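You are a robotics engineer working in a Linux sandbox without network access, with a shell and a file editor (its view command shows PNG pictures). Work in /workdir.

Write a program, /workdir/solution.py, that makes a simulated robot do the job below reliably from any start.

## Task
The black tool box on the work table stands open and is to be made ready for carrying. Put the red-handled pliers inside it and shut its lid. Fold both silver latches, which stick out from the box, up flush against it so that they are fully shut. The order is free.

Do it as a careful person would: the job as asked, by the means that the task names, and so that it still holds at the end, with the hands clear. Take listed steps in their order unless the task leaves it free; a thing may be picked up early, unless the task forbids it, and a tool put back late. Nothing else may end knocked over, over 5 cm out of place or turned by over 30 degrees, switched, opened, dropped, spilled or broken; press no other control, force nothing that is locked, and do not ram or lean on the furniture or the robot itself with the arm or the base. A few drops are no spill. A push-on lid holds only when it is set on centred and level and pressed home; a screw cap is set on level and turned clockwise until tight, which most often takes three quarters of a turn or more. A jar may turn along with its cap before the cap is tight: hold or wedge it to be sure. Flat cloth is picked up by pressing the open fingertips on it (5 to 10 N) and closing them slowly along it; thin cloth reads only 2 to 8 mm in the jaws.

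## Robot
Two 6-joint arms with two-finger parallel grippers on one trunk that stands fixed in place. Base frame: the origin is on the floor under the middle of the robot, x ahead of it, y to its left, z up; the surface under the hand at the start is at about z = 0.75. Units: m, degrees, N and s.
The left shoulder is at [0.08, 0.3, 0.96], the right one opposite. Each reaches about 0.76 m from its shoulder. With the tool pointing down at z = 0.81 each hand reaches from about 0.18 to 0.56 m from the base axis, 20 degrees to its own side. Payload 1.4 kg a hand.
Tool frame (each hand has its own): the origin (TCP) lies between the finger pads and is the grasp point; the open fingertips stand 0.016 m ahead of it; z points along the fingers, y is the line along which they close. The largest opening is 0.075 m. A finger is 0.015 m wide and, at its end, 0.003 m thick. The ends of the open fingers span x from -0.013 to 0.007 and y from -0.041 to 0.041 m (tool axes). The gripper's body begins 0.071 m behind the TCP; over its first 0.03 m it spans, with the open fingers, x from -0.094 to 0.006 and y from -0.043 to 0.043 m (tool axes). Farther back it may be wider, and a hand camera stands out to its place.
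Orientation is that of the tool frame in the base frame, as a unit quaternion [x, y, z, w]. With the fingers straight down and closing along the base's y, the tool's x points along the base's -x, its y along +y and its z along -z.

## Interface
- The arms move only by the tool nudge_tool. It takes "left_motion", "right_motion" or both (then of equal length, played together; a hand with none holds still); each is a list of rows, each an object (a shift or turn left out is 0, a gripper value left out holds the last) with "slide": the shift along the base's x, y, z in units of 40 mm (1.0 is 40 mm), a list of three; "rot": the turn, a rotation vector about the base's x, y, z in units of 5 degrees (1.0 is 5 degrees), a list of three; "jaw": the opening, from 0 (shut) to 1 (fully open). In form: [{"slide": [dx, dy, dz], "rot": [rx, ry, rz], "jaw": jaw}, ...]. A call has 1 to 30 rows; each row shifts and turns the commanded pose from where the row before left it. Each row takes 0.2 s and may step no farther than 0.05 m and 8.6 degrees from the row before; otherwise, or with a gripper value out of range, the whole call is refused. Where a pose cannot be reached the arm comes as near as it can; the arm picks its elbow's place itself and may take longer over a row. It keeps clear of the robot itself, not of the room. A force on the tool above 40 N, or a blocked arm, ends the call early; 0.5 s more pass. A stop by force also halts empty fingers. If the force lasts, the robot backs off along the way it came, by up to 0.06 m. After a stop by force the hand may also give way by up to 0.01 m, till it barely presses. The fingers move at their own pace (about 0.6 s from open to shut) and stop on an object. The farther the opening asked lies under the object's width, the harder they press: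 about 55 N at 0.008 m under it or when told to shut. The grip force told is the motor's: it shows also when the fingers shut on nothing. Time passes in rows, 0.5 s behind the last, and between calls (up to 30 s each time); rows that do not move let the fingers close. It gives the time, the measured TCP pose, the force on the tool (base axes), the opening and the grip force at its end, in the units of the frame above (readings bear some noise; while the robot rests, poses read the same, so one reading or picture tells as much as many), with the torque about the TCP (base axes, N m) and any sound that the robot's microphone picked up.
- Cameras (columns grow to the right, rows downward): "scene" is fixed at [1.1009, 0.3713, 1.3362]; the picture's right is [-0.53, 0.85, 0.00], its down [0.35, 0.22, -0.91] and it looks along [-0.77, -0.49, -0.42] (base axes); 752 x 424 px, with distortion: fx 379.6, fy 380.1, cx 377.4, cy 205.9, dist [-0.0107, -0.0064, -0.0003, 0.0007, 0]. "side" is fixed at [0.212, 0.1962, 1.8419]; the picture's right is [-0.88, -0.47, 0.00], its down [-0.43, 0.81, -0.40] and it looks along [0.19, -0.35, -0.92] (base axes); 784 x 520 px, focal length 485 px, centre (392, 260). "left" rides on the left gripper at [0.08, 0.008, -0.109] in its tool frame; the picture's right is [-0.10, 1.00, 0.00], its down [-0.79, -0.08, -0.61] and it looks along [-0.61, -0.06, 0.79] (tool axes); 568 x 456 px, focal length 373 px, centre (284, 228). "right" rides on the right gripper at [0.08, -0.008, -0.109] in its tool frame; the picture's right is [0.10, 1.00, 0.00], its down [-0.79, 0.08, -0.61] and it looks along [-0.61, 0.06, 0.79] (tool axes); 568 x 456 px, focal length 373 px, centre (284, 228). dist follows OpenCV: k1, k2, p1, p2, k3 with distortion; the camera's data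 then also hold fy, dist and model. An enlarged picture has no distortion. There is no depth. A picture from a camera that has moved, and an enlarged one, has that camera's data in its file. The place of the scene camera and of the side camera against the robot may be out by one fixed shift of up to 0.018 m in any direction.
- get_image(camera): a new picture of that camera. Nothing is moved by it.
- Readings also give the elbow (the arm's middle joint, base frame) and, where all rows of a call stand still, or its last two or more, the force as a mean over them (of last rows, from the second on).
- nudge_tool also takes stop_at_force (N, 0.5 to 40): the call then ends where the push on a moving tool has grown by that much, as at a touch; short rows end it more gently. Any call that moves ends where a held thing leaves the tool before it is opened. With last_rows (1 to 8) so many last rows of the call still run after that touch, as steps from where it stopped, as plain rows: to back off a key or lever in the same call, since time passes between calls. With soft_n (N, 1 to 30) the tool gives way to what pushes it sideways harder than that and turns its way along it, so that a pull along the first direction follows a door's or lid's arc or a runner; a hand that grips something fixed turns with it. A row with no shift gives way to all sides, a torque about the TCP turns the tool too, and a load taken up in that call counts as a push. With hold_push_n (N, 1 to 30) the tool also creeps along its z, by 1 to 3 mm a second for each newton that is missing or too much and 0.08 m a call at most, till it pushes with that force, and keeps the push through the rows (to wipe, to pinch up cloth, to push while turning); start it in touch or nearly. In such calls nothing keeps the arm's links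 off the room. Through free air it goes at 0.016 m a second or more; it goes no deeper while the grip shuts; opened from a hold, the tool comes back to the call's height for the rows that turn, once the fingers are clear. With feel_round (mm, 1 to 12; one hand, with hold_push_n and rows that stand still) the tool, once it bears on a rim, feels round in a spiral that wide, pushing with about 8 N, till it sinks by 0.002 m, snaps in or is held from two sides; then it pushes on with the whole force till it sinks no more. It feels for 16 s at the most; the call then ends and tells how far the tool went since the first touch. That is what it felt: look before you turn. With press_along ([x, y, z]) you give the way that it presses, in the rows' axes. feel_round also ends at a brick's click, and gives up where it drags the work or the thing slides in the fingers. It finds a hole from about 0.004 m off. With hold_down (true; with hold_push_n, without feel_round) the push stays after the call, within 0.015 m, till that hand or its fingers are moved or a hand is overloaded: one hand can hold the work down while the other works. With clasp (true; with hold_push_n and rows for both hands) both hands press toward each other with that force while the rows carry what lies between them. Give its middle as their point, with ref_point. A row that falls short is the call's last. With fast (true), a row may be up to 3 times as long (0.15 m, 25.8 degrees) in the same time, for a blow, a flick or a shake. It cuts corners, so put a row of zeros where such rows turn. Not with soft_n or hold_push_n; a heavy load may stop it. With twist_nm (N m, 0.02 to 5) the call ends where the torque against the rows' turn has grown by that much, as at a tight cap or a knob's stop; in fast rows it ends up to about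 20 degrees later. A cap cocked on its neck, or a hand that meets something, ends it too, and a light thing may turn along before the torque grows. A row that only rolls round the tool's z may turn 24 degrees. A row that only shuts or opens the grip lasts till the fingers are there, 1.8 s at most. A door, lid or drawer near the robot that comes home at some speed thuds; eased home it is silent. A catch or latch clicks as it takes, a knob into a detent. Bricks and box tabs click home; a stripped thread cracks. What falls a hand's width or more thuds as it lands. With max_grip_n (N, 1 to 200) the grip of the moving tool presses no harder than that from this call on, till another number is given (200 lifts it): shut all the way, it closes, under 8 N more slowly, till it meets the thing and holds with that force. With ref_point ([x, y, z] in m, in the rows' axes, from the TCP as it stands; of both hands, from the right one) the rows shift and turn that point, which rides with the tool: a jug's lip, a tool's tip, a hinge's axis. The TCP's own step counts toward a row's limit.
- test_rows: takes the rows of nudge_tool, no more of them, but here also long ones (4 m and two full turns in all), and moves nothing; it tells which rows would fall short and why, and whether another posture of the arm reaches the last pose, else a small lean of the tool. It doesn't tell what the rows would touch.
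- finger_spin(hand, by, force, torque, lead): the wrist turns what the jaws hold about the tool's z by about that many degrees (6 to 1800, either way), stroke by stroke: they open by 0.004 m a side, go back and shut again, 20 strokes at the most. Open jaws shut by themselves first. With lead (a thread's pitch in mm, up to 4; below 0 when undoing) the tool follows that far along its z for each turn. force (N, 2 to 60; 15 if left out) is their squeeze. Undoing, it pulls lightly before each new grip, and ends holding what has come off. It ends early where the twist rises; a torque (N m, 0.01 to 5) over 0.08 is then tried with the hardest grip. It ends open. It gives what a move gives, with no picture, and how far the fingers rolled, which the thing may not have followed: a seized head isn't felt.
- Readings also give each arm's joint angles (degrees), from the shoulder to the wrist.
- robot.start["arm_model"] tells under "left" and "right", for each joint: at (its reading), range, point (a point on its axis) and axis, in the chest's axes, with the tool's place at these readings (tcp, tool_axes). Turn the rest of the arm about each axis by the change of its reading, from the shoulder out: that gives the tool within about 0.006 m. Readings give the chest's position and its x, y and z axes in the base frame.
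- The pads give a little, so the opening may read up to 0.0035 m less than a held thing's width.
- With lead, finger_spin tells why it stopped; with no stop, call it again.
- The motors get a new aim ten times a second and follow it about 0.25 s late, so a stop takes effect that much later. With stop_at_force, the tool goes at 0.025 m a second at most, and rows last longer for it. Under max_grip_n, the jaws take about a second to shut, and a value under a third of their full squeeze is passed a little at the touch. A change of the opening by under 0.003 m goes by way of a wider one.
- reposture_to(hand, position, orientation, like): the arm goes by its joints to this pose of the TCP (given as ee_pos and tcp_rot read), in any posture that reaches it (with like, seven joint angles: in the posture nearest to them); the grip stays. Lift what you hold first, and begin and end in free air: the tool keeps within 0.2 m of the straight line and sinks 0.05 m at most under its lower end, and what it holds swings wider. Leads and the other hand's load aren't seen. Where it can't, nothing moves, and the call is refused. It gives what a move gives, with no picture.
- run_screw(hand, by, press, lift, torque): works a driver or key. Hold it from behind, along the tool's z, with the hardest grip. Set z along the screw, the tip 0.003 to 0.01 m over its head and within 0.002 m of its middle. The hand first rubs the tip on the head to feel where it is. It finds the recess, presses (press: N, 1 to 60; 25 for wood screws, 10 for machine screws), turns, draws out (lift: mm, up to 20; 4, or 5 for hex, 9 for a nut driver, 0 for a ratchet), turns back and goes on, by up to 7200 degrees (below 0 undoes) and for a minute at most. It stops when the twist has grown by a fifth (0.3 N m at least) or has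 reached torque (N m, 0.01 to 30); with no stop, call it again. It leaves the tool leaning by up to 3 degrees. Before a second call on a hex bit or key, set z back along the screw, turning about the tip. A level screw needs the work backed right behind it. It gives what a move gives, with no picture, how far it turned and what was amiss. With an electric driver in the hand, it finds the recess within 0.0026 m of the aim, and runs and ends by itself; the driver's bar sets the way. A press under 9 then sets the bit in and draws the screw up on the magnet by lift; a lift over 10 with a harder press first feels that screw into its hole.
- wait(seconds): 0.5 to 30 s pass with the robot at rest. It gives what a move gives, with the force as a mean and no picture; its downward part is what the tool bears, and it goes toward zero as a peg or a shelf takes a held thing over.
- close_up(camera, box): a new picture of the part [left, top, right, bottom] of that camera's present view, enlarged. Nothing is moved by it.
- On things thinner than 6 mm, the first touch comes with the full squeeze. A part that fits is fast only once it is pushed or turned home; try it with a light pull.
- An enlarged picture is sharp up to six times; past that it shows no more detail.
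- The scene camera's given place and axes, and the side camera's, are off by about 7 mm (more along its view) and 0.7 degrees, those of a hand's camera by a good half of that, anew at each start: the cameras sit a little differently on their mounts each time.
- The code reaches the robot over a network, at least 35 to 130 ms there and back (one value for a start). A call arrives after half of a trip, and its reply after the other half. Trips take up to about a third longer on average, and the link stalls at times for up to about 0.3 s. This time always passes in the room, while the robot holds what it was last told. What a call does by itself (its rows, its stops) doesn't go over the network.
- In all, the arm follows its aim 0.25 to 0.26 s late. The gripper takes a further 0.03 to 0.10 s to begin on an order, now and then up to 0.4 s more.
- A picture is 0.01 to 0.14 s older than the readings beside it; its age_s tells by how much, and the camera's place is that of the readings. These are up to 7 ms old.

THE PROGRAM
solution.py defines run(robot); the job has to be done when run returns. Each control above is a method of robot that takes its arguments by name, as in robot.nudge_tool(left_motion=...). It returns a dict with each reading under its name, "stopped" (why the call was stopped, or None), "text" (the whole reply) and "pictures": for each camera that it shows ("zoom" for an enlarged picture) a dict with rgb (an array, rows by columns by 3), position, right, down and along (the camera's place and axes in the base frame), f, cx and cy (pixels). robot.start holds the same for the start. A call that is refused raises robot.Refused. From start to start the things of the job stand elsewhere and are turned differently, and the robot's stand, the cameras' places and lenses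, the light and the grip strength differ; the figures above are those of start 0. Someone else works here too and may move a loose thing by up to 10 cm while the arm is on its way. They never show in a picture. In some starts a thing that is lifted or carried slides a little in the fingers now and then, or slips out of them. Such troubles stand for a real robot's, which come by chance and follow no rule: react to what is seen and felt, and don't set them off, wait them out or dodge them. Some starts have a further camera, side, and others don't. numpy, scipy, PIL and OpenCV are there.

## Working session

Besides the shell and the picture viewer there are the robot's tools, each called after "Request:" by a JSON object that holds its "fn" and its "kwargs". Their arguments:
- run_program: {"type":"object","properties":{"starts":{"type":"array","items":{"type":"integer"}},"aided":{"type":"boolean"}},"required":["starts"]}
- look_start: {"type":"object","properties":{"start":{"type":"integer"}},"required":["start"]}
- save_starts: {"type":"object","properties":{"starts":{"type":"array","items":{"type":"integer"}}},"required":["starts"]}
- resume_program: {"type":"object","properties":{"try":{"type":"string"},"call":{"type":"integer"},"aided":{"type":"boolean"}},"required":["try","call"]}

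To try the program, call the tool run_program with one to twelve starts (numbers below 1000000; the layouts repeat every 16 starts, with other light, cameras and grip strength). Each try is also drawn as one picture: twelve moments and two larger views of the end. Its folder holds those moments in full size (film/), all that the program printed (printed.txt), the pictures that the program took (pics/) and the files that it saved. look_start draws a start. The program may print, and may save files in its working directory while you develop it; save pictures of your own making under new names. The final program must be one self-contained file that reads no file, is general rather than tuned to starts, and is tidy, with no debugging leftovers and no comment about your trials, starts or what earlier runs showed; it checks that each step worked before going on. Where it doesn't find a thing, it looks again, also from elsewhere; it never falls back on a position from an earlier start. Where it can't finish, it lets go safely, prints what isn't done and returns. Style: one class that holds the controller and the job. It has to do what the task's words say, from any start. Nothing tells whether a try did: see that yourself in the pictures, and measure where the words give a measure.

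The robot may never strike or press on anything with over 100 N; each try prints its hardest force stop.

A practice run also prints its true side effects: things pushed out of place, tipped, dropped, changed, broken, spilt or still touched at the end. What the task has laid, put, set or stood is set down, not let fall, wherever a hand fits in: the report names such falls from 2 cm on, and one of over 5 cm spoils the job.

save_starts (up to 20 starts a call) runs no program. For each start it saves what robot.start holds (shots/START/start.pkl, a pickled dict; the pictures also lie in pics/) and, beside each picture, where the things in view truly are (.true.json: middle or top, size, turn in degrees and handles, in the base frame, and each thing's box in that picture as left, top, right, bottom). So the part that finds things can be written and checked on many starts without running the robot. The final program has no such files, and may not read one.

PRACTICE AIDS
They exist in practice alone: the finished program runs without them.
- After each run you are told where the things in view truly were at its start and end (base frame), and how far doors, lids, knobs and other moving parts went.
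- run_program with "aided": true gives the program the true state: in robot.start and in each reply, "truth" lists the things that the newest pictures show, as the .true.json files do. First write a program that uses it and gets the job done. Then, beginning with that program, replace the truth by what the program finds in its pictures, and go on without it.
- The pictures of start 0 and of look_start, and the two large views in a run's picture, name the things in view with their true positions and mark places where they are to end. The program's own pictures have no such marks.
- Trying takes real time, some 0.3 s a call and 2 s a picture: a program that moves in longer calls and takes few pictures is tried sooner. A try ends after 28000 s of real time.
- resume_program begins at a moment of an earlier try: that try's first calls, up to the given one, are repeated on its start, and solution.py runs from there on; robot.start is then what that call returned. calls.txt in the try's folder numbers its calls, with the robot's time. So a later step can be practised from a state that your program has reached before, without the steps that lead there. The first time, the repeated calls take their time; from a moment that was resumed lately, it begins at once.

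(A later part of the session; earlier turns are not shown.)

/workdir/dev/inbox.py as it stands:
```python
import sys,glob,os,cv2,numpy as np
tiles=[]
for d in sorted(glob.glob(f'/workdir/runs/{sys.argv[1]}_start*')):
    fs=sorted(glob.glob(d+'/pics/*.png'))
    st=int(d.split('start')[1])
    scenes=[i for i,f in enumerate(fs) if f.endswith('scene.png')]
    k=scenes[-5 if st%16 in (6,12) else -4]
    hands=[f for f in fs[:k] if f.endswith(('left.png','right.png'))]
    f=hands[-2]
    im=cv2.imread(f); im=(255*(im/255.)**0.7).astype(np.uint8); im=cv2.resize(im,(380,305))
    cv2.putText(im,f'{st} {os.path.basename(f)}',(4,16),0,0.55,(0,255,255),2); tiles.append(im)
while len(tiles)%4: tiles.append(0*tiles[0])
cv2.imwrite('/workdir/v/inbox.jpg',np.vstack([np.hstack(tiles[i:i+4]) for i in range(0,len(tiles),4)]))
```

Request:
{"fn": "run_program", "kwargs": {"starts": [5008,5009,5010,5011,5012,5013,5014,5015,5016,5019,5022,5023]}}

```text
start 5008: the program ran to its end; ended at 367 s after 143 calls; force stops 0; side effects: none; picture: runs/053_start5008/film.png
truly, at the start (base frame, m): pliers middle [0.251, -0.132, 0.758], turned -123.0 degrees; tool box top [0.587, -0.036, 0.76], turned -135.0 degrees; tool box lid middle [0.707, -0.165, 0.975], turned to 105.0 degrees (shut 0.0, open 105.0); left catch middle [0.572, 0.13, 0.841], turned to 100.0 degrees (shut 0.0, open 100.0); right catch middle [0.417, -0.025, 0.835], turned to 100.0 degrees (shut 0.0, open 100.0); screw middle [0.502, -0.327, 0.821], turned -135.0 degrees; screw middle [0.678, -0.298, 0.769], turned 156.0 degrees; screw middle [0.684, -0.295, 0.766], turned -90.0 degrees; chair seat middle [0.502, -0.598, 0.79], turned -135.0 degrees; washer middle [0.703, -0.286, 0.763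], turned -75.0 degrees; screw middle [0.708, -0.287, 0.767], turned 75.0 degrees; screw middle [0.71, -0.266, 0.766], turned 48.0 degrees; tool box middle [0.585, -0.037, 0.82], turned -135.0 degrees; screw middle [0.715, -0.278, 0.766], turned -104.0 degrees; cross-head screwdriver middle [0.648, -0.223, 0.764], turned -140.0 degrees; screw tray middle [0.736, -0.313, 0.77], turned -135.0 degrees
truly, at the end (base frame, m): tool box lid middle [0.579, -0.035, 0.921], turned to -0.0 degrees (shut 0.0, open 105.0); left catch middle [0.576, 0.123, 0.872], turned to 0.0 degrees (shut 0.0, open 100.0); right catch middle [0.422, -0.034, 0.869], turned to 0.0 degrees (shut 0.0, open 100.0); screw middle [0.502, -0.327, 0.821], turned -135.0 degrees; chair seat middle [0.502, -0.598, 0.79], turned -135.0 degrees; screw middle [0.587, -0.422, 0.821], turned -135.0 degrees; flat screwdriver middle [0.301, -0.785, 0.764], turned -39.0 degrees
truly, parts that move: tool box lid turns from 0 (shut) to 105 (open) degrees: 105 at the start, -0 to 105 on the way, -0 at the end; left catch turns from 0 (shut) to 100 (open) degrees: 100 at the start, -0 to 100 on the way, 0 at the end; right catch turns from 0 (shut) to 100 (open) degrees: 100 at the start, 0 to 100 on the way, 0 at the end
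Trying again: right hand: stopped in row 13 (right hand): the held thing left the tool; the commanded pose is now the measured one.
Done: the pliers are in the box, and its lid and both latches are shut.

start 5009: the program ran to its end; ended at 376 s after 146 calls; force stops 0; side effects: none; picture: runs/053_start5009/film.png
truly, at the start (base frame, m): pliers middle [0.251, -0.137, 0.758], turned -113.0 degrees; tool box top [0.587, 0.034, 0.76], turned -135.0 degrees; tool box lid middle [0.707, -0.095, 0.975], turned to 105.0 degrees (shut 0.0, open 105.0); left catch middle [0.572, 0.201, 0.841], turned to 100.0 degrees (shut 0.0, open 100.0); right catch middle [0.417, 0.045, 0.835], turned to 100.0 degrees (shut 0.0, open 100.0); screw middle [0.502, -0.256, 0.821], turned -135.0 degrees; screw middle [0.587, -0.351, 0.821], turned -135.0 degrees; chair seat middle [0.502, -0.527, 0.79], turned -135.0 degrees; screw middle [0.678, -0.227, 0.769], turned 156.0 degrees; screw middle [0.684, -0.224, 0.766], turned -90.0 degrees; washer middle [0.696, -0.319, 0.751], turned -135.0 degrees; screw middle [0.696, -0.232, 0.771], turned -19.0 degrees; screw middle [0.705, -0.241, 0.77], turned -131.0 degrees; tool box middle [0.585, 0.033, 0.82], turned -135.0 degrees; washer middle [0.703, -0.216, 0.763], turned -75.0 degrees; screw middle [0.708, -0.216, 0.767], turned 75.0 degrees
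truly, at the end (base frame, m): tool box lid middle [0.579, 0.037, 0.921], turned to -0.0 degrees (shut 0.0, open 105.0); left catch middle [0.577, 0.195, 0.872], turned to 0.0 degrees (shut 0.0, open 100.0); right catch middle [0.422, 0.039, 0.869], turned to 0.0 degrees (shut 0.0, open 100.0); chair seat middle [0.502, -0.527, 0.79], turned -135.0 degrees; flat screwdriver middle [0.301, -0.714, 0.764], turned -39.0 degrees; screw middle [0.587, -0.351, 0.821], turned -135.0 degrees; tension knob middle [0.124, -0.815, 0.846], turned to 720.0 degrees (shut 0.0, open 2160.0); gas lift column middle [0.185, -0.869, 1.078], slid to 0.1 (shut 0.0, open 0.1)
truly, parts that move: tool box lid turns from 0 (shut) to 105 (open) degrees: 105 at the start, -0 to 105 on the way, -0 at the end; left catch turns from 0 (shut) to 100 (open) degrees: 100 at the start, -0 to 100 on the way, 0 at the end; right catch turns from 0 (shut) to 100 (open) degrees: 100 at the start, 0 to 100 on the way, 0 at the end; tension knob turns from 0 (shut) to 2160 (open) degrees: 720 at the start, 720 to 720 on the way, 720 at the end; gas lift column slides from 0 (shut) to 100 (open) mm: 100 at the start, 100 to 100 on the way, 100 at the end
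Trying again: left hand: stopped in row 15 (left hand): the held thing left the tool; the commanded pose is now the measured one.
Done: the pliers are in the box, and its lid and both latches are shut.

start 5010: the program ran to its end; ended at 285 s after 119 calls; force stops 0; side effects: none; picture: runs/053_start5010/film.png
truly, at the start (base frame, m): pliers middle [0.334, -0.149, 0.758], turned -129.0 degrees; tool box top [0.622, 0.07, 0.76], turned -135.0 degrees; tool box lid middle [0.742, -0.059, 0.975], turned to 105.0 degrees (shut 0.0, open 105.0); left catch middle [0.607, 0.236, 0.841], turned to 100.0 degrees (shut 0.0, open 100.0); right catch middle [0.452, 0.081, 0.835], turned to 100.0 degrees (shut 0.0, open 100.0); screw middle [0.537, -0.221, 0.821], turned -135.0 degrees; chair seat middle [0.538, -0.492, 0.79], turned -135.0 degrees; tool box middle [0.621, 0.069, 0.82], turned -135.0 degrees; screw tray middle [0.771, -0.207, 0.77], turned -135.0 degrees; screw middle [0.801, -0.264, 0.766], turned 123.0 degrees; screw middle [0.801, -0.253, 0.766], turned -41.0 degrees; screw middle [0.823, -0.226, 0.766], turned 60.0 degrees
truly, at the end (base frame, m): tool box lid middle [0.615, 0.072, 0.921], turned to -0.0 degrees (shut 0.0, open 105.0); left catch middle [0.613, 0.23, 0.872], turned to 0.1 degrees (shut 0.0, open 100.0); right catch middle [0.458, 0.074, 0.869], turned to 0.0 degrees (shut 0.0, open 100.0); flat screwdriver middle [0.336, -0.679, 0.764], turned -39.0 degrees; chair seat middle [0.538, -0.492, 0.79], turned -135.0 degrees; tension knob middle [0.159, -0.78, 0.846], turned to 720.0 degrees (shut 0.0, open 2160.0); gas lift column middle [0.221, -0.834, 1.078], slid to 0.1 (shut 0.0, open 0.1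); screw middle [0.537, -0.221, 0.821], turned -135.0 degrees; screw middle [0.622, -0.316, 0.821], turned -135.0 degrees; rocking housing middle [0.201, -0.816, 0.809], turned to -0.0 degrees (shut 0.0, open 12.0)
truly, parts that move: tool box lid turns from 0 (shut) to 105 (open) degrees: 105 at the start, -0 to 105 on the way, -0 at the end; left catch turns from 0 (shut) to 100 (open) degrees: 100 at the start, 0.1 to 100 on the way, 0.1 at the end; right catch turns from 0 (shut) to 100 (open) degrees: 100 at the start, 0 to 100 on the way, 0 at the end; tension knob turns from 0 (shut) to 2160 (open) degrees: 720 at the start, 720 to 720 on the way, 720 at the end; gas lift column slides from 0 (shut) to 100 (open) mm: 100 at the start, 100 to 100 on the way, 100 at the end; rocking housing turns from 0 (shut) to 12 (open) degrees: -0 at the start, -0 to -0 on the way, -0 at the end
Done: the pliers are in the box, and its lid and both latches are shut.

start 5011: the program ran to its end; ended at 267 s after 106 calls; force stops 0; side effects: none; picture: runs/053_start5011/film.png
truly, at the start (base frame, m): pliers middle [0.309, -0.246, 0.758], turned -173.0 degrees; tool box top [0.587, -0.036, 0.76], turned -135.0 degrees; tool box lid middle [0.707, -0.165, 0.975], turned to 105.0 degrees (shut 0.0, open 105.0); left catch middle [0.572, 0.13, 0.841], turned to 100.0 degrees (shut 0.0, open 100.0); right catch middle [0.417, -0.025, 0.835], turned to 100.0 degrees (shut 0.0, open 100.0); screw middle [0.502, -0.327, 0.821], turned -135.0 degrees; screw middle [0.684, -0.295, 0.766], turned -90.0 degrees; chair seat middle [0.502, -0.598, 0.79], turned -135.0 degrees; tool box middle [0.585, -0.037, 0.82], turned -135.0 degrees; cross-head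 screwdriver middle [0.648, -0.223, 0.764], turned -140.0 degrees; screw middle [0.674, -0.51, 0.821], turned -135.0 degrees; screw tray middle [0.736, -0.313, 0.77], turned -135.0 degrees
truly, at the end (base frame, m): tool box lid middle [0.578, -0.036, 0.921], turned to -0.0 degrees (shut 0.0, open 105.0); left catch middle [0.573, 0.122, 0.872], turned to 0.1 degrees (shut 0.0, open 100.0); right catch middle [0.421, -0.037, 0.869], turned to 0.0 degrees (shut 0.0, open 100.0); screw middle [0.502, -0.327, 0.821], turned -135.0 degrees; chair seat middle [0.502, -0.598, 0.79], turned -135.0 degrees; screw middle [0.587, -0.422, 0.821], turned -135.0 degrees; flat screwdriver middle [0.301, -0.785, 0.764], turned -39.0 degrees
truly, parts that move: tool box lid turns from 0 (shut) to 105 (open) degrees: 105 at the start, -0 to 105 on the way, -0 at the end; left catch turns from 0 (shut) to 100 (open) degrees: 100 at the start, 0.1 to 100 on the way, 0.1 at the end; right catch turns from 0 (shut) to 100 (open) degrees: 100 at the start, -0 to 100 on the way, 0 at the end
Done: the pliers are in the box, and its lid and both latches are shut.

start 5012: the program ran to its end; ended at 284 s after 109 calls; force stops 0; side effects: none; picture: runs/053_start5012/film.png
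truly, at the start (base frame, m): pliers middle [0.287, -0.126, 0.758], turned -174.0 degrees; tool box top [0.658, 0.034, 0.76], turned -135.0 degrees; tool box lid middle [0.778, -0.095, 0.975], turned to 105.0 degrees (shut 0.0, open 105.0); left catch middle [0.642, 0.201, 0.841], turned to 100.0 degrees (shut 0.0, open 100.0); right catch middle [0.487, 0.045, 0.835], turned to 100.0 degrees (shut 0.0, open 100.0); screw middle [0.573, -0.256, 0.821], turned -135.0 degrees; screw middle [0.658, -0.351, 0.821], turned -135.0 degrees; chair seat middle [0.573, -0.527, 0.79], turned -135.0 degrees; screw middle [0.749, -0.227, 0.769], turned 156.0 degrees; tool box middle [0.656, 0.033, 0.82], turned -135.0 degrees; washer middle [0.766, -0.319, 0.751], turned -135.0 degrees; screw middle [0.767, -0.232, 0.771], turned -19.0 degrees; screw middle [0.776, -0.241, 0.77], turned -131.0 degrees; screw middle [0.779, -0.216, 0.767], turned 75.0 degrees; flat screwdriver middle [0.372, -0.714, 0.764], turned -39.0 degrees; screw middle [0.785, -0.235, 0.771], turned -158.0 degrees
truly, at the end (base frame, m): tool box lid middle [0.651, 0.037, 0.921], turned to -0.0 degrees (shut 0.0, open 105.0); left catch middle [0.648, 0.196, 0.872], turned to 0.1 degrees (shut 0.0, open 100.0); right catch middle [0.494, 0.039, 0.869], turned to 0.0 degrees (shut 0.0, open 100.0); flat screwdriver middle [0.372, -0.714, 0.764], turned -39.0 degrees; chair seat middle [0.573, -0.527, 0.79], turned -135.0 degrees; tension knob middle [0.195, -0.815, 0.846], turned to 720.0 degrees (shut 0.0, open 2160.0); screw middle [0.573, -0.256, 0.821], turned -135.0 degrees; gas lift column middle [0.256, -0.869, 1.078], slid to 0.1 (shut 0.0, open 0.1); rocking housing middle [0.236, -0.852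, 0.809], turned to -0.0 degrees (shut 0.0, open 12.0); screw middle [0.658, -0.351, 0.821], turned -135.0 degrees
truly, parts that move: tool box lid turns from 0 (shut) to 105 (open) degrees: 105 at the start, -0 to 105 on the way, -0 at the end; left catch turns from 0 (shut) to 100 (open) degrees: 100 at the start, 0.1 to 100 on the way, 0.1 at the end; right catch turns from 0 (shut) to 100 (open) degrees: 100 at the start, 0 to 100 on the way, 0 at the end; gas lift column slides from 0 (shut) to 100 (open) mm: 100 at the start, 100 to 100 on the way, 100 at the end; rocking housing turns from 0 (shut) to 12 (open) degrees: -0 at the start, -0 to -0 on the way, -0 at the end; tension knob turns from 0 (shut) to 2160 (open) degrees: 720 at the start, 720 to 720 on the way, 720 at the end
Done: the pliers are in the box, and its lid and both latches are shut.

start 5013: the program ran to its end; ended at 273 s after 111 calls; force stops 0; side effects: none; picture: runs/053_start5013/film.png
truly, at the start (base frame, m): pliers middle [0.298, -0.154, 0.758], turned 14.0 degrees; tool box top [0.622, 0.07, 0.76], turned -135.0 degrees; tool box lid middle [0.742, -0.059, 0.975], turned to 105.0 degrees (shut 0.0, open 105.0); left catch middle [0.607, 0.236, 0.841], turned to 100.0 degrees (shut 0.0, open 100.0); right catch middle [0.452, 0.081, 0.835], turned to 100.0 degrees (shut 0.0, open 100.0); screw middle [0.537, -0.221, 0.821], turned -135.0 degrees; screw middle [0.622, -0.316, 0.821], turned -135.0 degrees; chair seat middle [0.538, -0.492, 0.79], turned -135.0 degrees; tool box middle [0.621, 0.069, 0.82], turned -135.0 degrees; screw middle [0.713, -0.192, 0.769], turned 156.0 degrees; screw middle [0.732, -0.197, 0.771], turned -19.0 degrees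; screw middle [0.74, -0.206, 0.77], turned -131.0 degrees; screw middle [0.753, -0.229, 0.766], turned -109.0 degrees; screw middle [0.757, -0.247, 0.766], turned -138.0 degrees; screw middle [0.744, -0.181, 0.767], turned 75.0 degrees; screw middle [0.749, -0.2, 0.771], turned -158.0 degrees
truly, at the end (base frame, m): tool box lid middle [0.615, 0.072, 0.921], turned to -0.0 degrees (shut 0.0, open 105.0); left catch middle [0.612, 0.23, 0.872], turned to 0.1 degrees (shut 0.0, open 100.0); right catch middle [0.458, 0.073, 0.869], turned to 0.0 degrees (shut 0.0, open 100.0); flat screwdriver middle [0.336, -0.679, 0.764], turned -39.0 degrees; chair seat middle [0.538, -0.492, 0.79], turned -135.0 degrees; tension knob middle [0.159, -0.78, 0.846], turned to 720.0 degrees (shut 0.0, open 2160.0); gas lift column middle [0.221, -0.834, 1.078], slid to 0.1 (shut 0.0, open 0.1); screw middle [0.622, -0.316, 0.821], turned -135.0 degrees; rocking housing middle [0.201, -0.816, 0.809], turned to -0.0 degrees (shut 0.0, open 12.0)
truly, parts that move: tool box lid turns from 0 (shut) to 105 (open) degrees: 105 at the start, -0 to 105 on the way, -0 at the end; left catch turns from 0 (shut) to 100 (open) degrees: 100 at the start, 0.1 to 100 on the way, 0.1 at the end; right catch turns from 0 (shut) to 100 (open) degrees: 100 at the start, 0 to 100 on the way, 0 at the end; tension knob turns from 0 (shut) to 2160 (open) degrees: 720 at the start, 720 to 720 on the way, 720 at the end; gas lift column slides from 0 (shut) to 100 (open) mm: 100 at the start, 100 to 100 on the way, 100 at the end; rocking housing turns from 0 (shut) to 12 (open) degrees: -0 at the start, -0 to -0 on the way, -0 at the end
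Done: the pliers are in the box, and its lid and both latches are shut.

start 5014: the program ran to its end; ended at 335 s after 134 calls; force stops 0; side effects: none; picture: runs/053_start5014/film.png
truly, at the start (base frame, m): pliers middle [0.473, -0.273, 0.758], turned 111.0 degrees; tool box top [0.591, 0.139, 0.76], turned -90.0 degrees; tool box lid middle [0.767, 0.133, 0.975], turned to 105.0 degrees (shut 0.0, open 105.0); left catch middle [0.462, 0.247, 0.841], turned to 100.0 degrees (shut 0.0, open 100.0); right catch middle [0.463, 0.027, 0.835], turned to 100.0 degrees (shut 0.0, open 100.0); tool box middle [0.59, 0.137, 0.82], turned -90.0 degrees; cross-head screwdriver middle [0.766, 0.05, 0.764], turned -95.0 degrees
truly, at the end (base frame, m): pliers middle [0.634, 0.106, 0.768], turned -68.0 degrees; tool box lid middle [0.583, 0.136, 0.921], turned to -0.0 degrees (shut 0.0, open 105.0); left catch middle [0.47, 0.246, 0.872], turned to 0.0 degrees (shut 0.0, open 100.0); right catch middle [0.471, 0.026, 0.869], turned to 0.0 degrees (shut 0.0, open 100.0)
truly, parts that move: tool box lid turns from 0 (shut) to 105 (open) degrees: 105 at the start, -0 to 105 on the way, -0 at the end; left catch turns from 0 (shut) to 100 (open) degrees: 100 at the start, -0 to 100 on the way, 0 at the end; right catch turns from 0 (shut) to 100 (open) degrees: 100 at the start, 0 to 100 on the way, 0 at the end
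Done: the pliers are in the box, and its lid and both latches are shut.

start 5015: the program ran to its end; ended at 283 s after 110 calls; force stops 0; side effects: none; picture: runs/053_start5015/film.png
truly, at the start (base frame, m): pliers middle [0.224, -0.21, 0.758], turned -155.0 degrees; tool box top [0.552, 0.07, 0.76], turned -135.0 degrees; tool box lid middle [0.672, -0.059, 0.975], turned to 105.0 degrees (shut 0.0, open 105.0); left catch middle [0.536, 0.236, 0.841], turned to 100.0 degrees (shut 0.0, open 100.0); right catch middle [0.381, 0.081, 0.835], turned to 100.0 degrees (shut 0.0, open 100.0); screw middle [0.551, -0.316, 0.821], turned -135.0 degrees; chair seat middle [0.467, -0.492, 0.79], turned -135.0 degrees; tool box middle [0.55, 0.069, 0.82], turned -135.0 degrees; screw middle [0.643, -0.192, 0.769], turned 156.0 degrees; washer middle [0.66, -0.283, 0.751], turned -135.0 degrees; screw middle [0.649, -0.189, 0.766], turned -90.0 degrees; screw middle [0.661, -0.197, 0.771], turned -19.0 degrees; screw middle [0.67, -0.206, 0.77], turned -131.0 degrees; screw middle [0.688, -0.225, 0.769], turned 87.0 degrees; washer middle [0.668, -0.18, 0.763], turned -75.0 degrees; screw middle [0.679, -0.2, 0.771], turned -158.0 degrees
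truly, at the end (base frame, m): tool box lid middle [0.544, 0.072, 0.921], turned to -0.0 degrees (shut 0.0, open 105.0); left catch middle [0.542, 0.23, 0.872], turned to 0.1 degrees (shut 0.0, open 100.0); right catch middle [0.387, 0.074, 0.869], turned to 0.0 degrees (shut 0.0, open 100.0); chair seat middle [0.467, -0.492, 0.79], turned -135.0 degrees; flat screwdriver middle [0.266, -0.679, 0.764], turned -39.0 degrees; screw middle [0.551, -0.316, 0.821], turned -135.0 degrees; gas lift column middle [0.15, -0.834, 1.078], slid to 0.1 (shut 0.0, open 0.1); screw middle [0.639, -0.404, 0.821], turned -135.0 degrees; tension knob middle [0.089, -0.78, 0.846], turned to 720.0 degrees (shut 0.0, open 2160.0); rocking housing middle [0.13, -0.816, 0.809], turned to -0.0 degrees (shut 0.0, open 12.0)
truly, parts that move: tool box lid turns from 0 (shut) to 105 (open) degrees: 105 at the start, -0 to 105 on the way, -0 at the end; left catch turns from 0 (shut) to 100 (open) degrees: 100 at the start, 0.1 to 100 on the way, 0.1 at the end; right catch turns from 0 (shut) to 100 (open) degrees: 100 at the start, 0 to 100 on the way, 0 at the end; gas lift column slides from 0 (shut) to 100 (open) mm: 100 at the start, 100 to 100 on the way, 100 at the end; tension knob turns from 0 (shut) to 2160 (open) degrees: 720 at the start, 720 to 720 on the way, 720 at the end; rocking housing turns from 0 (shut) to 12 (open) degrees: -0 at the start, -0 to -0 on the way, -0 at the end
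Done: the pliers are in the box, and its lid and both latches are shut.

start 5016: the program ran to its end; ended at 286 s after 129 calls; force stops 0; side effects: none; picture: runs/053_start5016/film.png
truly, at the start (base frame, m): pliers middle [0.39, -0.197, 0.758], turned -108.0 degrees; tool box top [0.658, 0.034, 0.76], turned -135.0 degrees; tool box lid middle [0.778, -0.095, 0.975], turned to 105.0 degrees (shut 0.0, open 105.0); left catch middle [0.642, 0.201, 0.841], turned to 100.0 degrees (shut 0.0, open 100.0); right catch middle [0.487, 0.045, 0.835], turned to 100.0 degrees (shut 0.0, open 100.0); screw middle [0.573, -0.256, 0.821], turned -135.0 degrees; chair seat middle [0.573, -0.527, 0.79], turned -135.0 degrees; screw middle [0.749, -0.227, 0.769], turned 156.0 degrees; tool box middle [0.656, 0.033, 0.82], turned -135.0 degrees; screw middle [0.767, -0.232, 0.771], turned -19.0 degrees; screw middle [0.776, -0.241, 0.77], turned -131.0 degrees; flat screwdriver middle [0.372, -0.714, 0.764], turned -39.0 degrees; screw middle [0.779, -0.216, 0.767], turned 75.0 degrees; screw middle [0.785, -0.235, 0.771], turned -158.0 degrees; screw middle [0.794, -0.26, 0.769], turned 87.0 degrees; screw middle [0.781, -0.196, 0.766], turned 48.0 degrees
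truly, at the end (base frame, m): tool box lid middle [0.65, 0.037, 0.921], turned to -0.0 degrees (shut 0.0, open 105.0); left catch middle [0.649, 0.196, 0.872], turned to 0.1 degrees (shut 0.0, open 100.0); right catch middle [0.494, 0.04, 0.869], turned to 0.0 degrees (shut 0.0, open 100.0); flat screwdriver middle [0.372, -0.714, 0.764], turned -39.0 degrees; chair seat middle [0.573, -0.527, 0.79], turned -135.0 degrees; screw middle [0.573, -0.256, 0.821], turned -135.0 degrees; tension knob middle [0.195, -0.815, 0.846], turned to 720.0 degrees (shut 0.0, open 2160.0); gas lift column middle [0.256, -0.869, 1.078], slid to 0.1 (shut 0.0, open 0.1); screw middle [0.658, -0.351, 0.821], turned -135.0 degrees; rocking housing middle [0.236, -0.852, 0.809], turned to -0.0 degrees (shut 0.0, open 12.0)
truly, parts that move: tool box lid turns from 0 (shut) to 105 (open) degrees: 105 at the start, -0 to 105 on the way, -0 at the end; left catch turns from 0 (shut) to 100 (open) degrees: 100 at the start, 0.1 to 100 on the way, 0.1 at the end; right catch turns from 0 (shut) to 100 (open) degrees: 100 at the start, 0 to 100 on the way, 0 at the end; gas lift column slides from 0 (shut) to 100 (open) mm: 100 at the start, 100 to 100 on the way, 100 at the end; rocking housing turns from 0 (shut) to 12 (open) degrees: -0 at the start, -0 to -0 on the way, -0 at the end; tension knob turns from 0 (shut) to 2160 (open) degrees: 720 at the start, 720 to 720 on the way, 720 at the end
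Done: the pliers are in the box, and its lid and both latches are shut.

start 5019: the program ran to its end; ended at 309 s after 125 calls; force stops 0; side effects: none; picture: runs/053_start5019/film.png
truly, at the start (base frame, m): pliers middle [0.239, -0.085, 0.758], turned 3.0 degrees; tool box top [0.552, 0.07, 0.76], turned -135.0 degrees; tool box lid middle [0.672, -0.059, 0.975], turned to 105.0 degrees (shut 0.0, open 105.0); left catch middle [0.536, 0.236, 0.841], turned to 100.0 degrees (shut 0.0, open 100.0); right catch middle [0.381, 0.081, 0.835], turned to 100.0 degrees (shut 0.0, open 100.0); screw middle [0.551, -0.316, 0.821], turned -135.0 degrees; chair seat middle [0.467, -0.492, 0.79], turned -135.0 degrees; tool box middle [0.55, 0.069, 0.82], turned -135.0 degrees; screw middle [0.643, -0.192, 0.769], turned 156.0 degrees; screw middle [0.649, -0.189, 0.766], turned -90.0 degrees; screw middle [0.661, -0.197, 0.771], turned -19.0 degrees; screw middle [0.67, -0.206, 0.77], turned -131.0 degrees; screw middle [0.688, -0.225, 0.769], turned 87.0 degrees; washer middle [0.668, -0.18, 0.763], turned -75.0 degrees; screw middle [0.679, -0.2, 0.771], turned -158.0 degrees; screw middle [0.673, -0.181, 0.767], turned 75.0 degrees
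truly, at the end (base frame, m): tool box lid middle [0.544, 0.071, 0.921], turned to -0.0 degrees (shut 0.0, open 105.0); left catch middle [0.541, 0.23, 0.872], turned to 0.1 degrees (shut 0.0, open 100.0); right catch middle [0.387, 0.072, 0.869], turned to 0.0 degrees (shut 0.0, open 100.0); chair seat middle [0.467, -0.492, 0.79], turned -135.0 degrees; flat screwdriver middle [0.266, -0.679, 0.764], turned -39.0 degrees; screw middle [0.551, -0.316, 0.821], turned -135.0 degrees; gas lift column middle [0.15, -0.834, 1.078], slid to 0.1 (shut 0.0, open 0.1); screw middle [0.639, -0.404, 0.821], turned -135.0 degrees; tension knob middle [0.089, -0.78, 0.846], turned to 720.0 degrees (shut 0.0, open 2160.0); rocking housing middle [0.13, -0.816, 0.809], turned to -0.0 degrees (shut 0.0, open 12.0)
truly, parts that move: tool box lid turns from 0 (shut) to 105 (open) degrees: 105 at the start, -0 to 105 on the way, -0 at the end; left catch turns from 0 (shut) to 100 (open) degrees: 100 at the start, 0.1 to 100 on the way, 0.1 at the end; right catch turns from 0 (shut) to 100 (open) degrees: 100 at the start, 0 to 100 on the way, 0 at the end; gas lift column slides from 0 (shut) to 100 (open) mm: 100 at the start, 100 to 100 on the way, 100 at the end; tension knob turns from 0 (shut) to 2160 (open) degrees: 720 at the start, 720 to 720 on the way, 720 at the end; rocking housing turns from 0 (shut) to 12 (open) degrees: -0 at the start, -0 to -0 on the way, -0 at the end
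Done: the pliers are in the box, and its lid and both latches are shut.

start 5022: the program ran to its end; ended at 287 s after 128 calls; force stops 0; side effects: none; picture: runs/053_start5022/film.png
truly, at the start (base frame, m): pliers middle [0.27, -0.327, 0.758], turned 12.0 degrees; tool box top [0.587, -0.036, 0.76], turned -135.0 degrees; tool box lid middle [0.707, -0.165, 0.975], turned to 105.0 degrees (shut 0.0, open 105.0); left catch middle [0.572, 0.13, 0.841], turned to 100.0 degrees (shut 0.0, open 100.0); right catch middle [0.417, -0.025, 0.835], turned to 100.0 degrees (shut 0.0, open 100.0); screw middle [0.502, -0.327, 0.821], turned -135.0 degrees; screw middle [0.678, -0.298, 0.769], turned 156.0 degrees; screw middle [0.684, -0.295, 0.766], turned -90.0 degrees; screw middle [0.693, -0.305, 0.766], turned 174.0 degrees; screw middle [0.696, -0.303, 0.771], turned -19.0 degrees; chair seat middle [0.502, -0.598, 0.79], turned -135.0 degrees; screw middle [0.705, -0.312, 0.77], turned -131.0 degrees; washer middle [0.703, -0.286, 0.763], turned -75.0 degrees; screw middle [0.708, -0.287, 0.767], turned 75.0 degrees; screw middle [0.71, -0.266, 0.766], turned 48.0 degrees; tool box middle [0.585, -0.037, 0.82], turned -135.0 degrees
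truly, at the end (base frame, m): tool box lid middle [0.579, -0.034, 0.921], turned to -0.0 degrees (shut 0.0, open 105.0); left catch middle [0.576, 0.124, 0.872], turned to 0.1 degrees (shut 0.0, open 100.0); right catch middle [0.422, -0.033, 0.869], turned to 0.0 degrees (shut 0.0, open 100.0); screw middle [0.502, -0.327, 0.821], turned -135.0 degrees; chair seat middle [0.502, -0.598, 0.79], turned -135.0 degrees; screw middle [0.587, -0.422, 0.821], turned -135.0 degrees; flat screwdriver middle [0.301, -0.785, 0.764], turned -39.0 degrees
truly, parts that move: tool box lid turns from 0 (shut) to 105 (open) degrees: 105 at the start, -0 to 105 on the way, -0 at the end; left catch turns from 0 (shut) to 100 (open) degrees: 100 at the start, 0.1 to 100 on the way, 0.1 at the end; right catch turns from 0 (shut) to 100 (open) degrees: 100 at the start, 0 to 100 on the way, 0 at the end
Done: the pliers are in the box, and its lid and both latches are shut.

start 5023: the program ran to its end; ended at 283 s after 121 calls; force stops 0; side effects: none; picture: runs/053_start5023/film.png
truly, at the start (base frame, m): pliers middle [0.293, -0.112, 0.758], turned -75.0 degrees; tool box top [0.622, -0.001, 0.76], turned -135.0 degrees; tool box lid middle [0.742, -0.13, 0.975], turned to 105.0 degrees (shut 0.0, open 105.0); left catch middle [0.607, 0.166, 0.841], turned to 100.0 degrees (shut 0.0, open 100.0); right catch middle [0.452, 0.01, 0.835], turned to 100.0 degrees (shut 0.0, open 100.0); screw middle [0.537, -0.292, 0.821], turned -135.0 degrees; chair seat middle [0.538, -0.563, 0.79], turned -135.0 degrees; screw middle [0.713, -0.263, 0.769], turned 156.0 degrees; screw middle [0.732, -0.267, 0.771], turned -19.0 degrees; washer middle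 [0.738, -0.251, 0.763], turned -75.0 degrees; screw middle [0.744, -0.252, 0.767], turned 75.0 degrees; screw middle [0.751, -0.242, 0.766], turned -104.0 degrees; tool box middle [0.621, -0.002, 0.82], turned -135.0 degrees; cross-head screwdriver middle [0.683, -0.188, 0.764], turned -140.0 degrees; screw tray middle [0.771, -0.278, 0.77], turned -135.0 degrees; flat screwdriver middle [0.336, -0.749, 0.764], turned -39.0 degrees
truly, at the end (base frame, m): tool box lid middle [0.614, 0.0, 0.921], turned to -0.0 degrees (shut 0.0, open 105.0); left catch middle [0.609, 0.158, 0.872], turned to 0.1 degrees (shut 0.0, open 100.0); right catch middle [0.457, -0.001, 0.869], turned to 0.0 degrees (shut 0.0, open 100.0); chair seat middle [0.538, -0.563, 0.79], turned -135.0 degrees; screw middle [0.537, -0.292, 0.821], turned -135.0 degrees; flat screwdriver middle [0.336, -0.749, 0.764], turned -39.0 degrees; screw middle [0.622, -0.387, 0.821], turned -135.0 degrees; tension knob middle [0.159, -0.85, 0.846], turned to 720.0 degrees (shut 0.0, open 2160.0)
truly, parts that move: tool box lid turns from 0 (shut) to 105 (open) degrees: 105 at the start, -0 to 105 on the way, -0 at the end; left catch turns from 0 (shut) to 100 (open) degrees: 100 at the start, 0.1 to 100 on the way, 0.1 at the end; right catch turns from 0 (shut) to 100 (open) degrees: 100 at the start, 0 to 100 on the way, 0 at the end; tension knob turns from 0 (shut) to 2160 (open) degrees: 720 at the start, 720 to 720 on the way, 720 at the end
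Done: the pliers are in the box, and its lid and both latches are shut.
```

```bash
cd /workdir; ls runs | tail -1
```

```text
053_start5023
```

```bash
cd /workdir && sed -i 's/f=hands\[-2\]/f=hands[-3]/' dev/inbox.py && python dev/inbox.py 053; ls runs/053_start5008/pics/*.png runs/053_start5009/pics/*.png | sed 's/.*start//; s/.pics./:/; s/.png//' | tr '\n' ' '
```

```text
5008:000_left 5008:000_right 5008:000_scene 5008:000_side 5008:006_side 5008:007_scene 5008:008_side 5008:012_right 5008:015_right 5008:018_right 5008:026_right 5008:039_right 5008:049_side 5008:050_scene 5008:053_right 5008:054_side 5008:055_scene 5008:058_right 5008:060_right 5008:063_right 5008:065_right 5008:073_right 5008:085_right 5008:089_side 5008:090_scene 5008:093_right 5008:111_right 5008:114_right 5008:116_right 5008:128_side 5008:129_scene 5008:133_right 5008:134_side 5008:135_scene 5008:139_left 5008:149_left 5008:150_side 5008:151_scene 5008:153_left 5008:165_left 5008:166_side 5008:167_scene 5009:000_left 5009:000_right 5009:000_scene 5009:000_side 5009:006_side 5009:007_scene 5009:008_side 5009:012_right 5009:016_left 5009:019_left 5009:027_left 5009:038_left 5009:047_side 5009:048_scene 5009:051_right 5009:052_side 5009:053_scene 5009:055_right 5009:058_right 5009:062_left 5009:065_left 5009:073_left 5009:083_left 5009:087_side 5009:088_scene 5009:091_left 5009:112_left 5009:117_right 5009:120_right 5009:134_side 5009:135_scene 5009:139_right 5009:140_side 5009:141_scene 5009:145_left 5009:153_left 5009:154_side 5009:155_scene 5009:157_left 5009:169_left 5009:170_side 5009:171_scene 
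```

View /workdir/v/inbox.jpg

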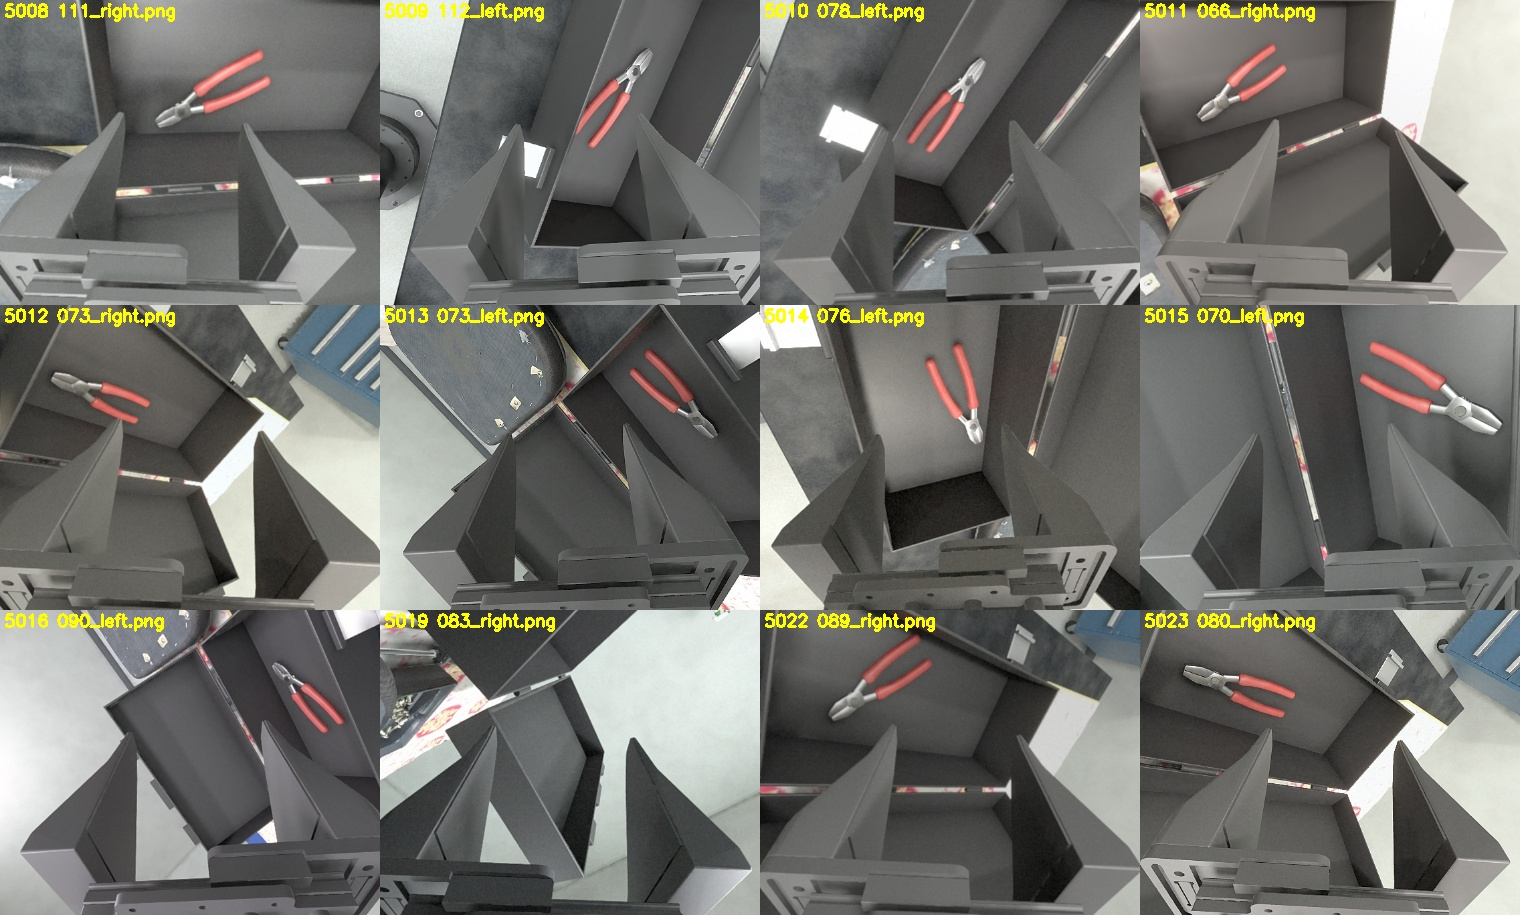

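```bash
cd /workdir; cmp solution.py dev/main_v40.py && echo same; ls runs/053_start5019/pics | grep png | tr '\n' ' '; echo; cat runs/053_start5019/printed.txt | head -40; cat dev/mp.py; for s in 5008 5009; do echo == $s; ls runs/053_start$s/pics | grep png | tr '\n' ' '; echo; cat runs/053_start$s/printed.txt | head; ls runs/053_start$s; done
```

```text
same
000_left.png 000_right.png 000_scene.png 000_side.png 006_side.png 007_scene.png 008_side.png 013_right.png 019_left.png 021_left.png 029_left.png 043_left.png 048_side.png 049_scene.png 053_left.png 079_left.png 083_right.png 087_right.png 099_side.png 100_scene.png 105_right.png 106_side.png 107_scene.png 111_left.png 112_side.png 113_scene.png 115_left.png 125_left.png 126_side.png 127_scene.png 129_left.png 143_left.png 144_side.png 145_scene.png 
Done: the pliers are in the box, and its lid and both latches are shut.
import sys,glob,os,cv2,numpy as np
d=sys.argv[1]; t=[]
for n in sys.argv[2:]:
    f=glob.glob(f'/workdir/runs/{d}/pics/{int(n):03d}_*.png')[0]
    im=cv2.imread(f); im=(255*(im/255.)**0.8).astype(np.uint8); im=cv2.resize(im,(510,400))
    cv2.putText(im,os.path.basename(f),(4,16),0,0.55,(0,255,255),2); t.append(im)
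while len(t)%3: t.append(0*t[0])
cv2.imwrite('/workdir/v/a.jpg',np.vstack([np.hstack(t[i:i+3]) for i in range(0,len(t),3)]))
== 5008
000_left.png 000_right.png 000_scene.png 000_side.png 006_side.png 007_scene.png 008_side.png 012_right.png 015_right.png 018_right.png 026_right.png 039_right.png 049_side.png 050_scene.png 053_right.png 054_side.png 055_scene.png 058_right.png 060_right.png 063_right.png 065_right.png 073_right.png 085_right.png 089_side.png 090_scene.png 093_right.png 111_right.png 114_right.png 116_right.png 128_side.png 129_scene.png 133_right.png 134_side.png 135_scene.png 139_left.png 149_left.png 150_side.png 151_scene.png 153_left.png 165_left.png 166_side.png 167_scene.png 
Trying again: right hand: stopped in row 13 (right hand): the held thing left the tool; the commanded pose is now the measured one.
Done: the pliers are in the box, and its lid and both latches are shut.
calls.txt
film
film.png
pics
printed.txt
solution.py
== 5009
000_left.png 000_right.png 000_scene.png 000_side.png 006_side.png 007_scene.png 008_side.png 012_right.png 016_left.png 019_left.png 027_left.png 038_left.png 047_side.png 048_scene.png 051_right.png 052_side.png 053_scene.png 055_right.png 058_right.png 062_left.png 065_left.png 073_left.png 083_left.png 087_side.png 088_scene.png 091_left.png 112_left.png 117_right.png 120_right.png 134_side.png 135_scene.png 139_right.png 140_side.png 141_scene.png 145_left.png 153_left.png 154_side.png 155_scene.png 157_left.png 169_left.png 170_side.png 171_scene.png 
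Trying again: left hand: stopped in row 15 (left hand): the held thing left the tool; the commanded pose is now the measured one.
Done: the pliers are in the box, and its lid and both latches are shut.
calls.txt
film
film.png
pics
printed.txt
solution.py
```

```bash
cd /workdir; python dev/mp.py 053_start5019 43 48 49 53 79 87 && cp v/a.jpg v/f5019.jpg; python dev/mp.py 053_start5008 39 49 50 53 58 60 85 90 93 && cp v/a.jpg v/f5008.jpg; python dev/mp.py 053_start5009 38 47 48 51 55 62 83 88 91 && cp v/a.jpg v/f5009.jpg
```

```text
(no output)
```

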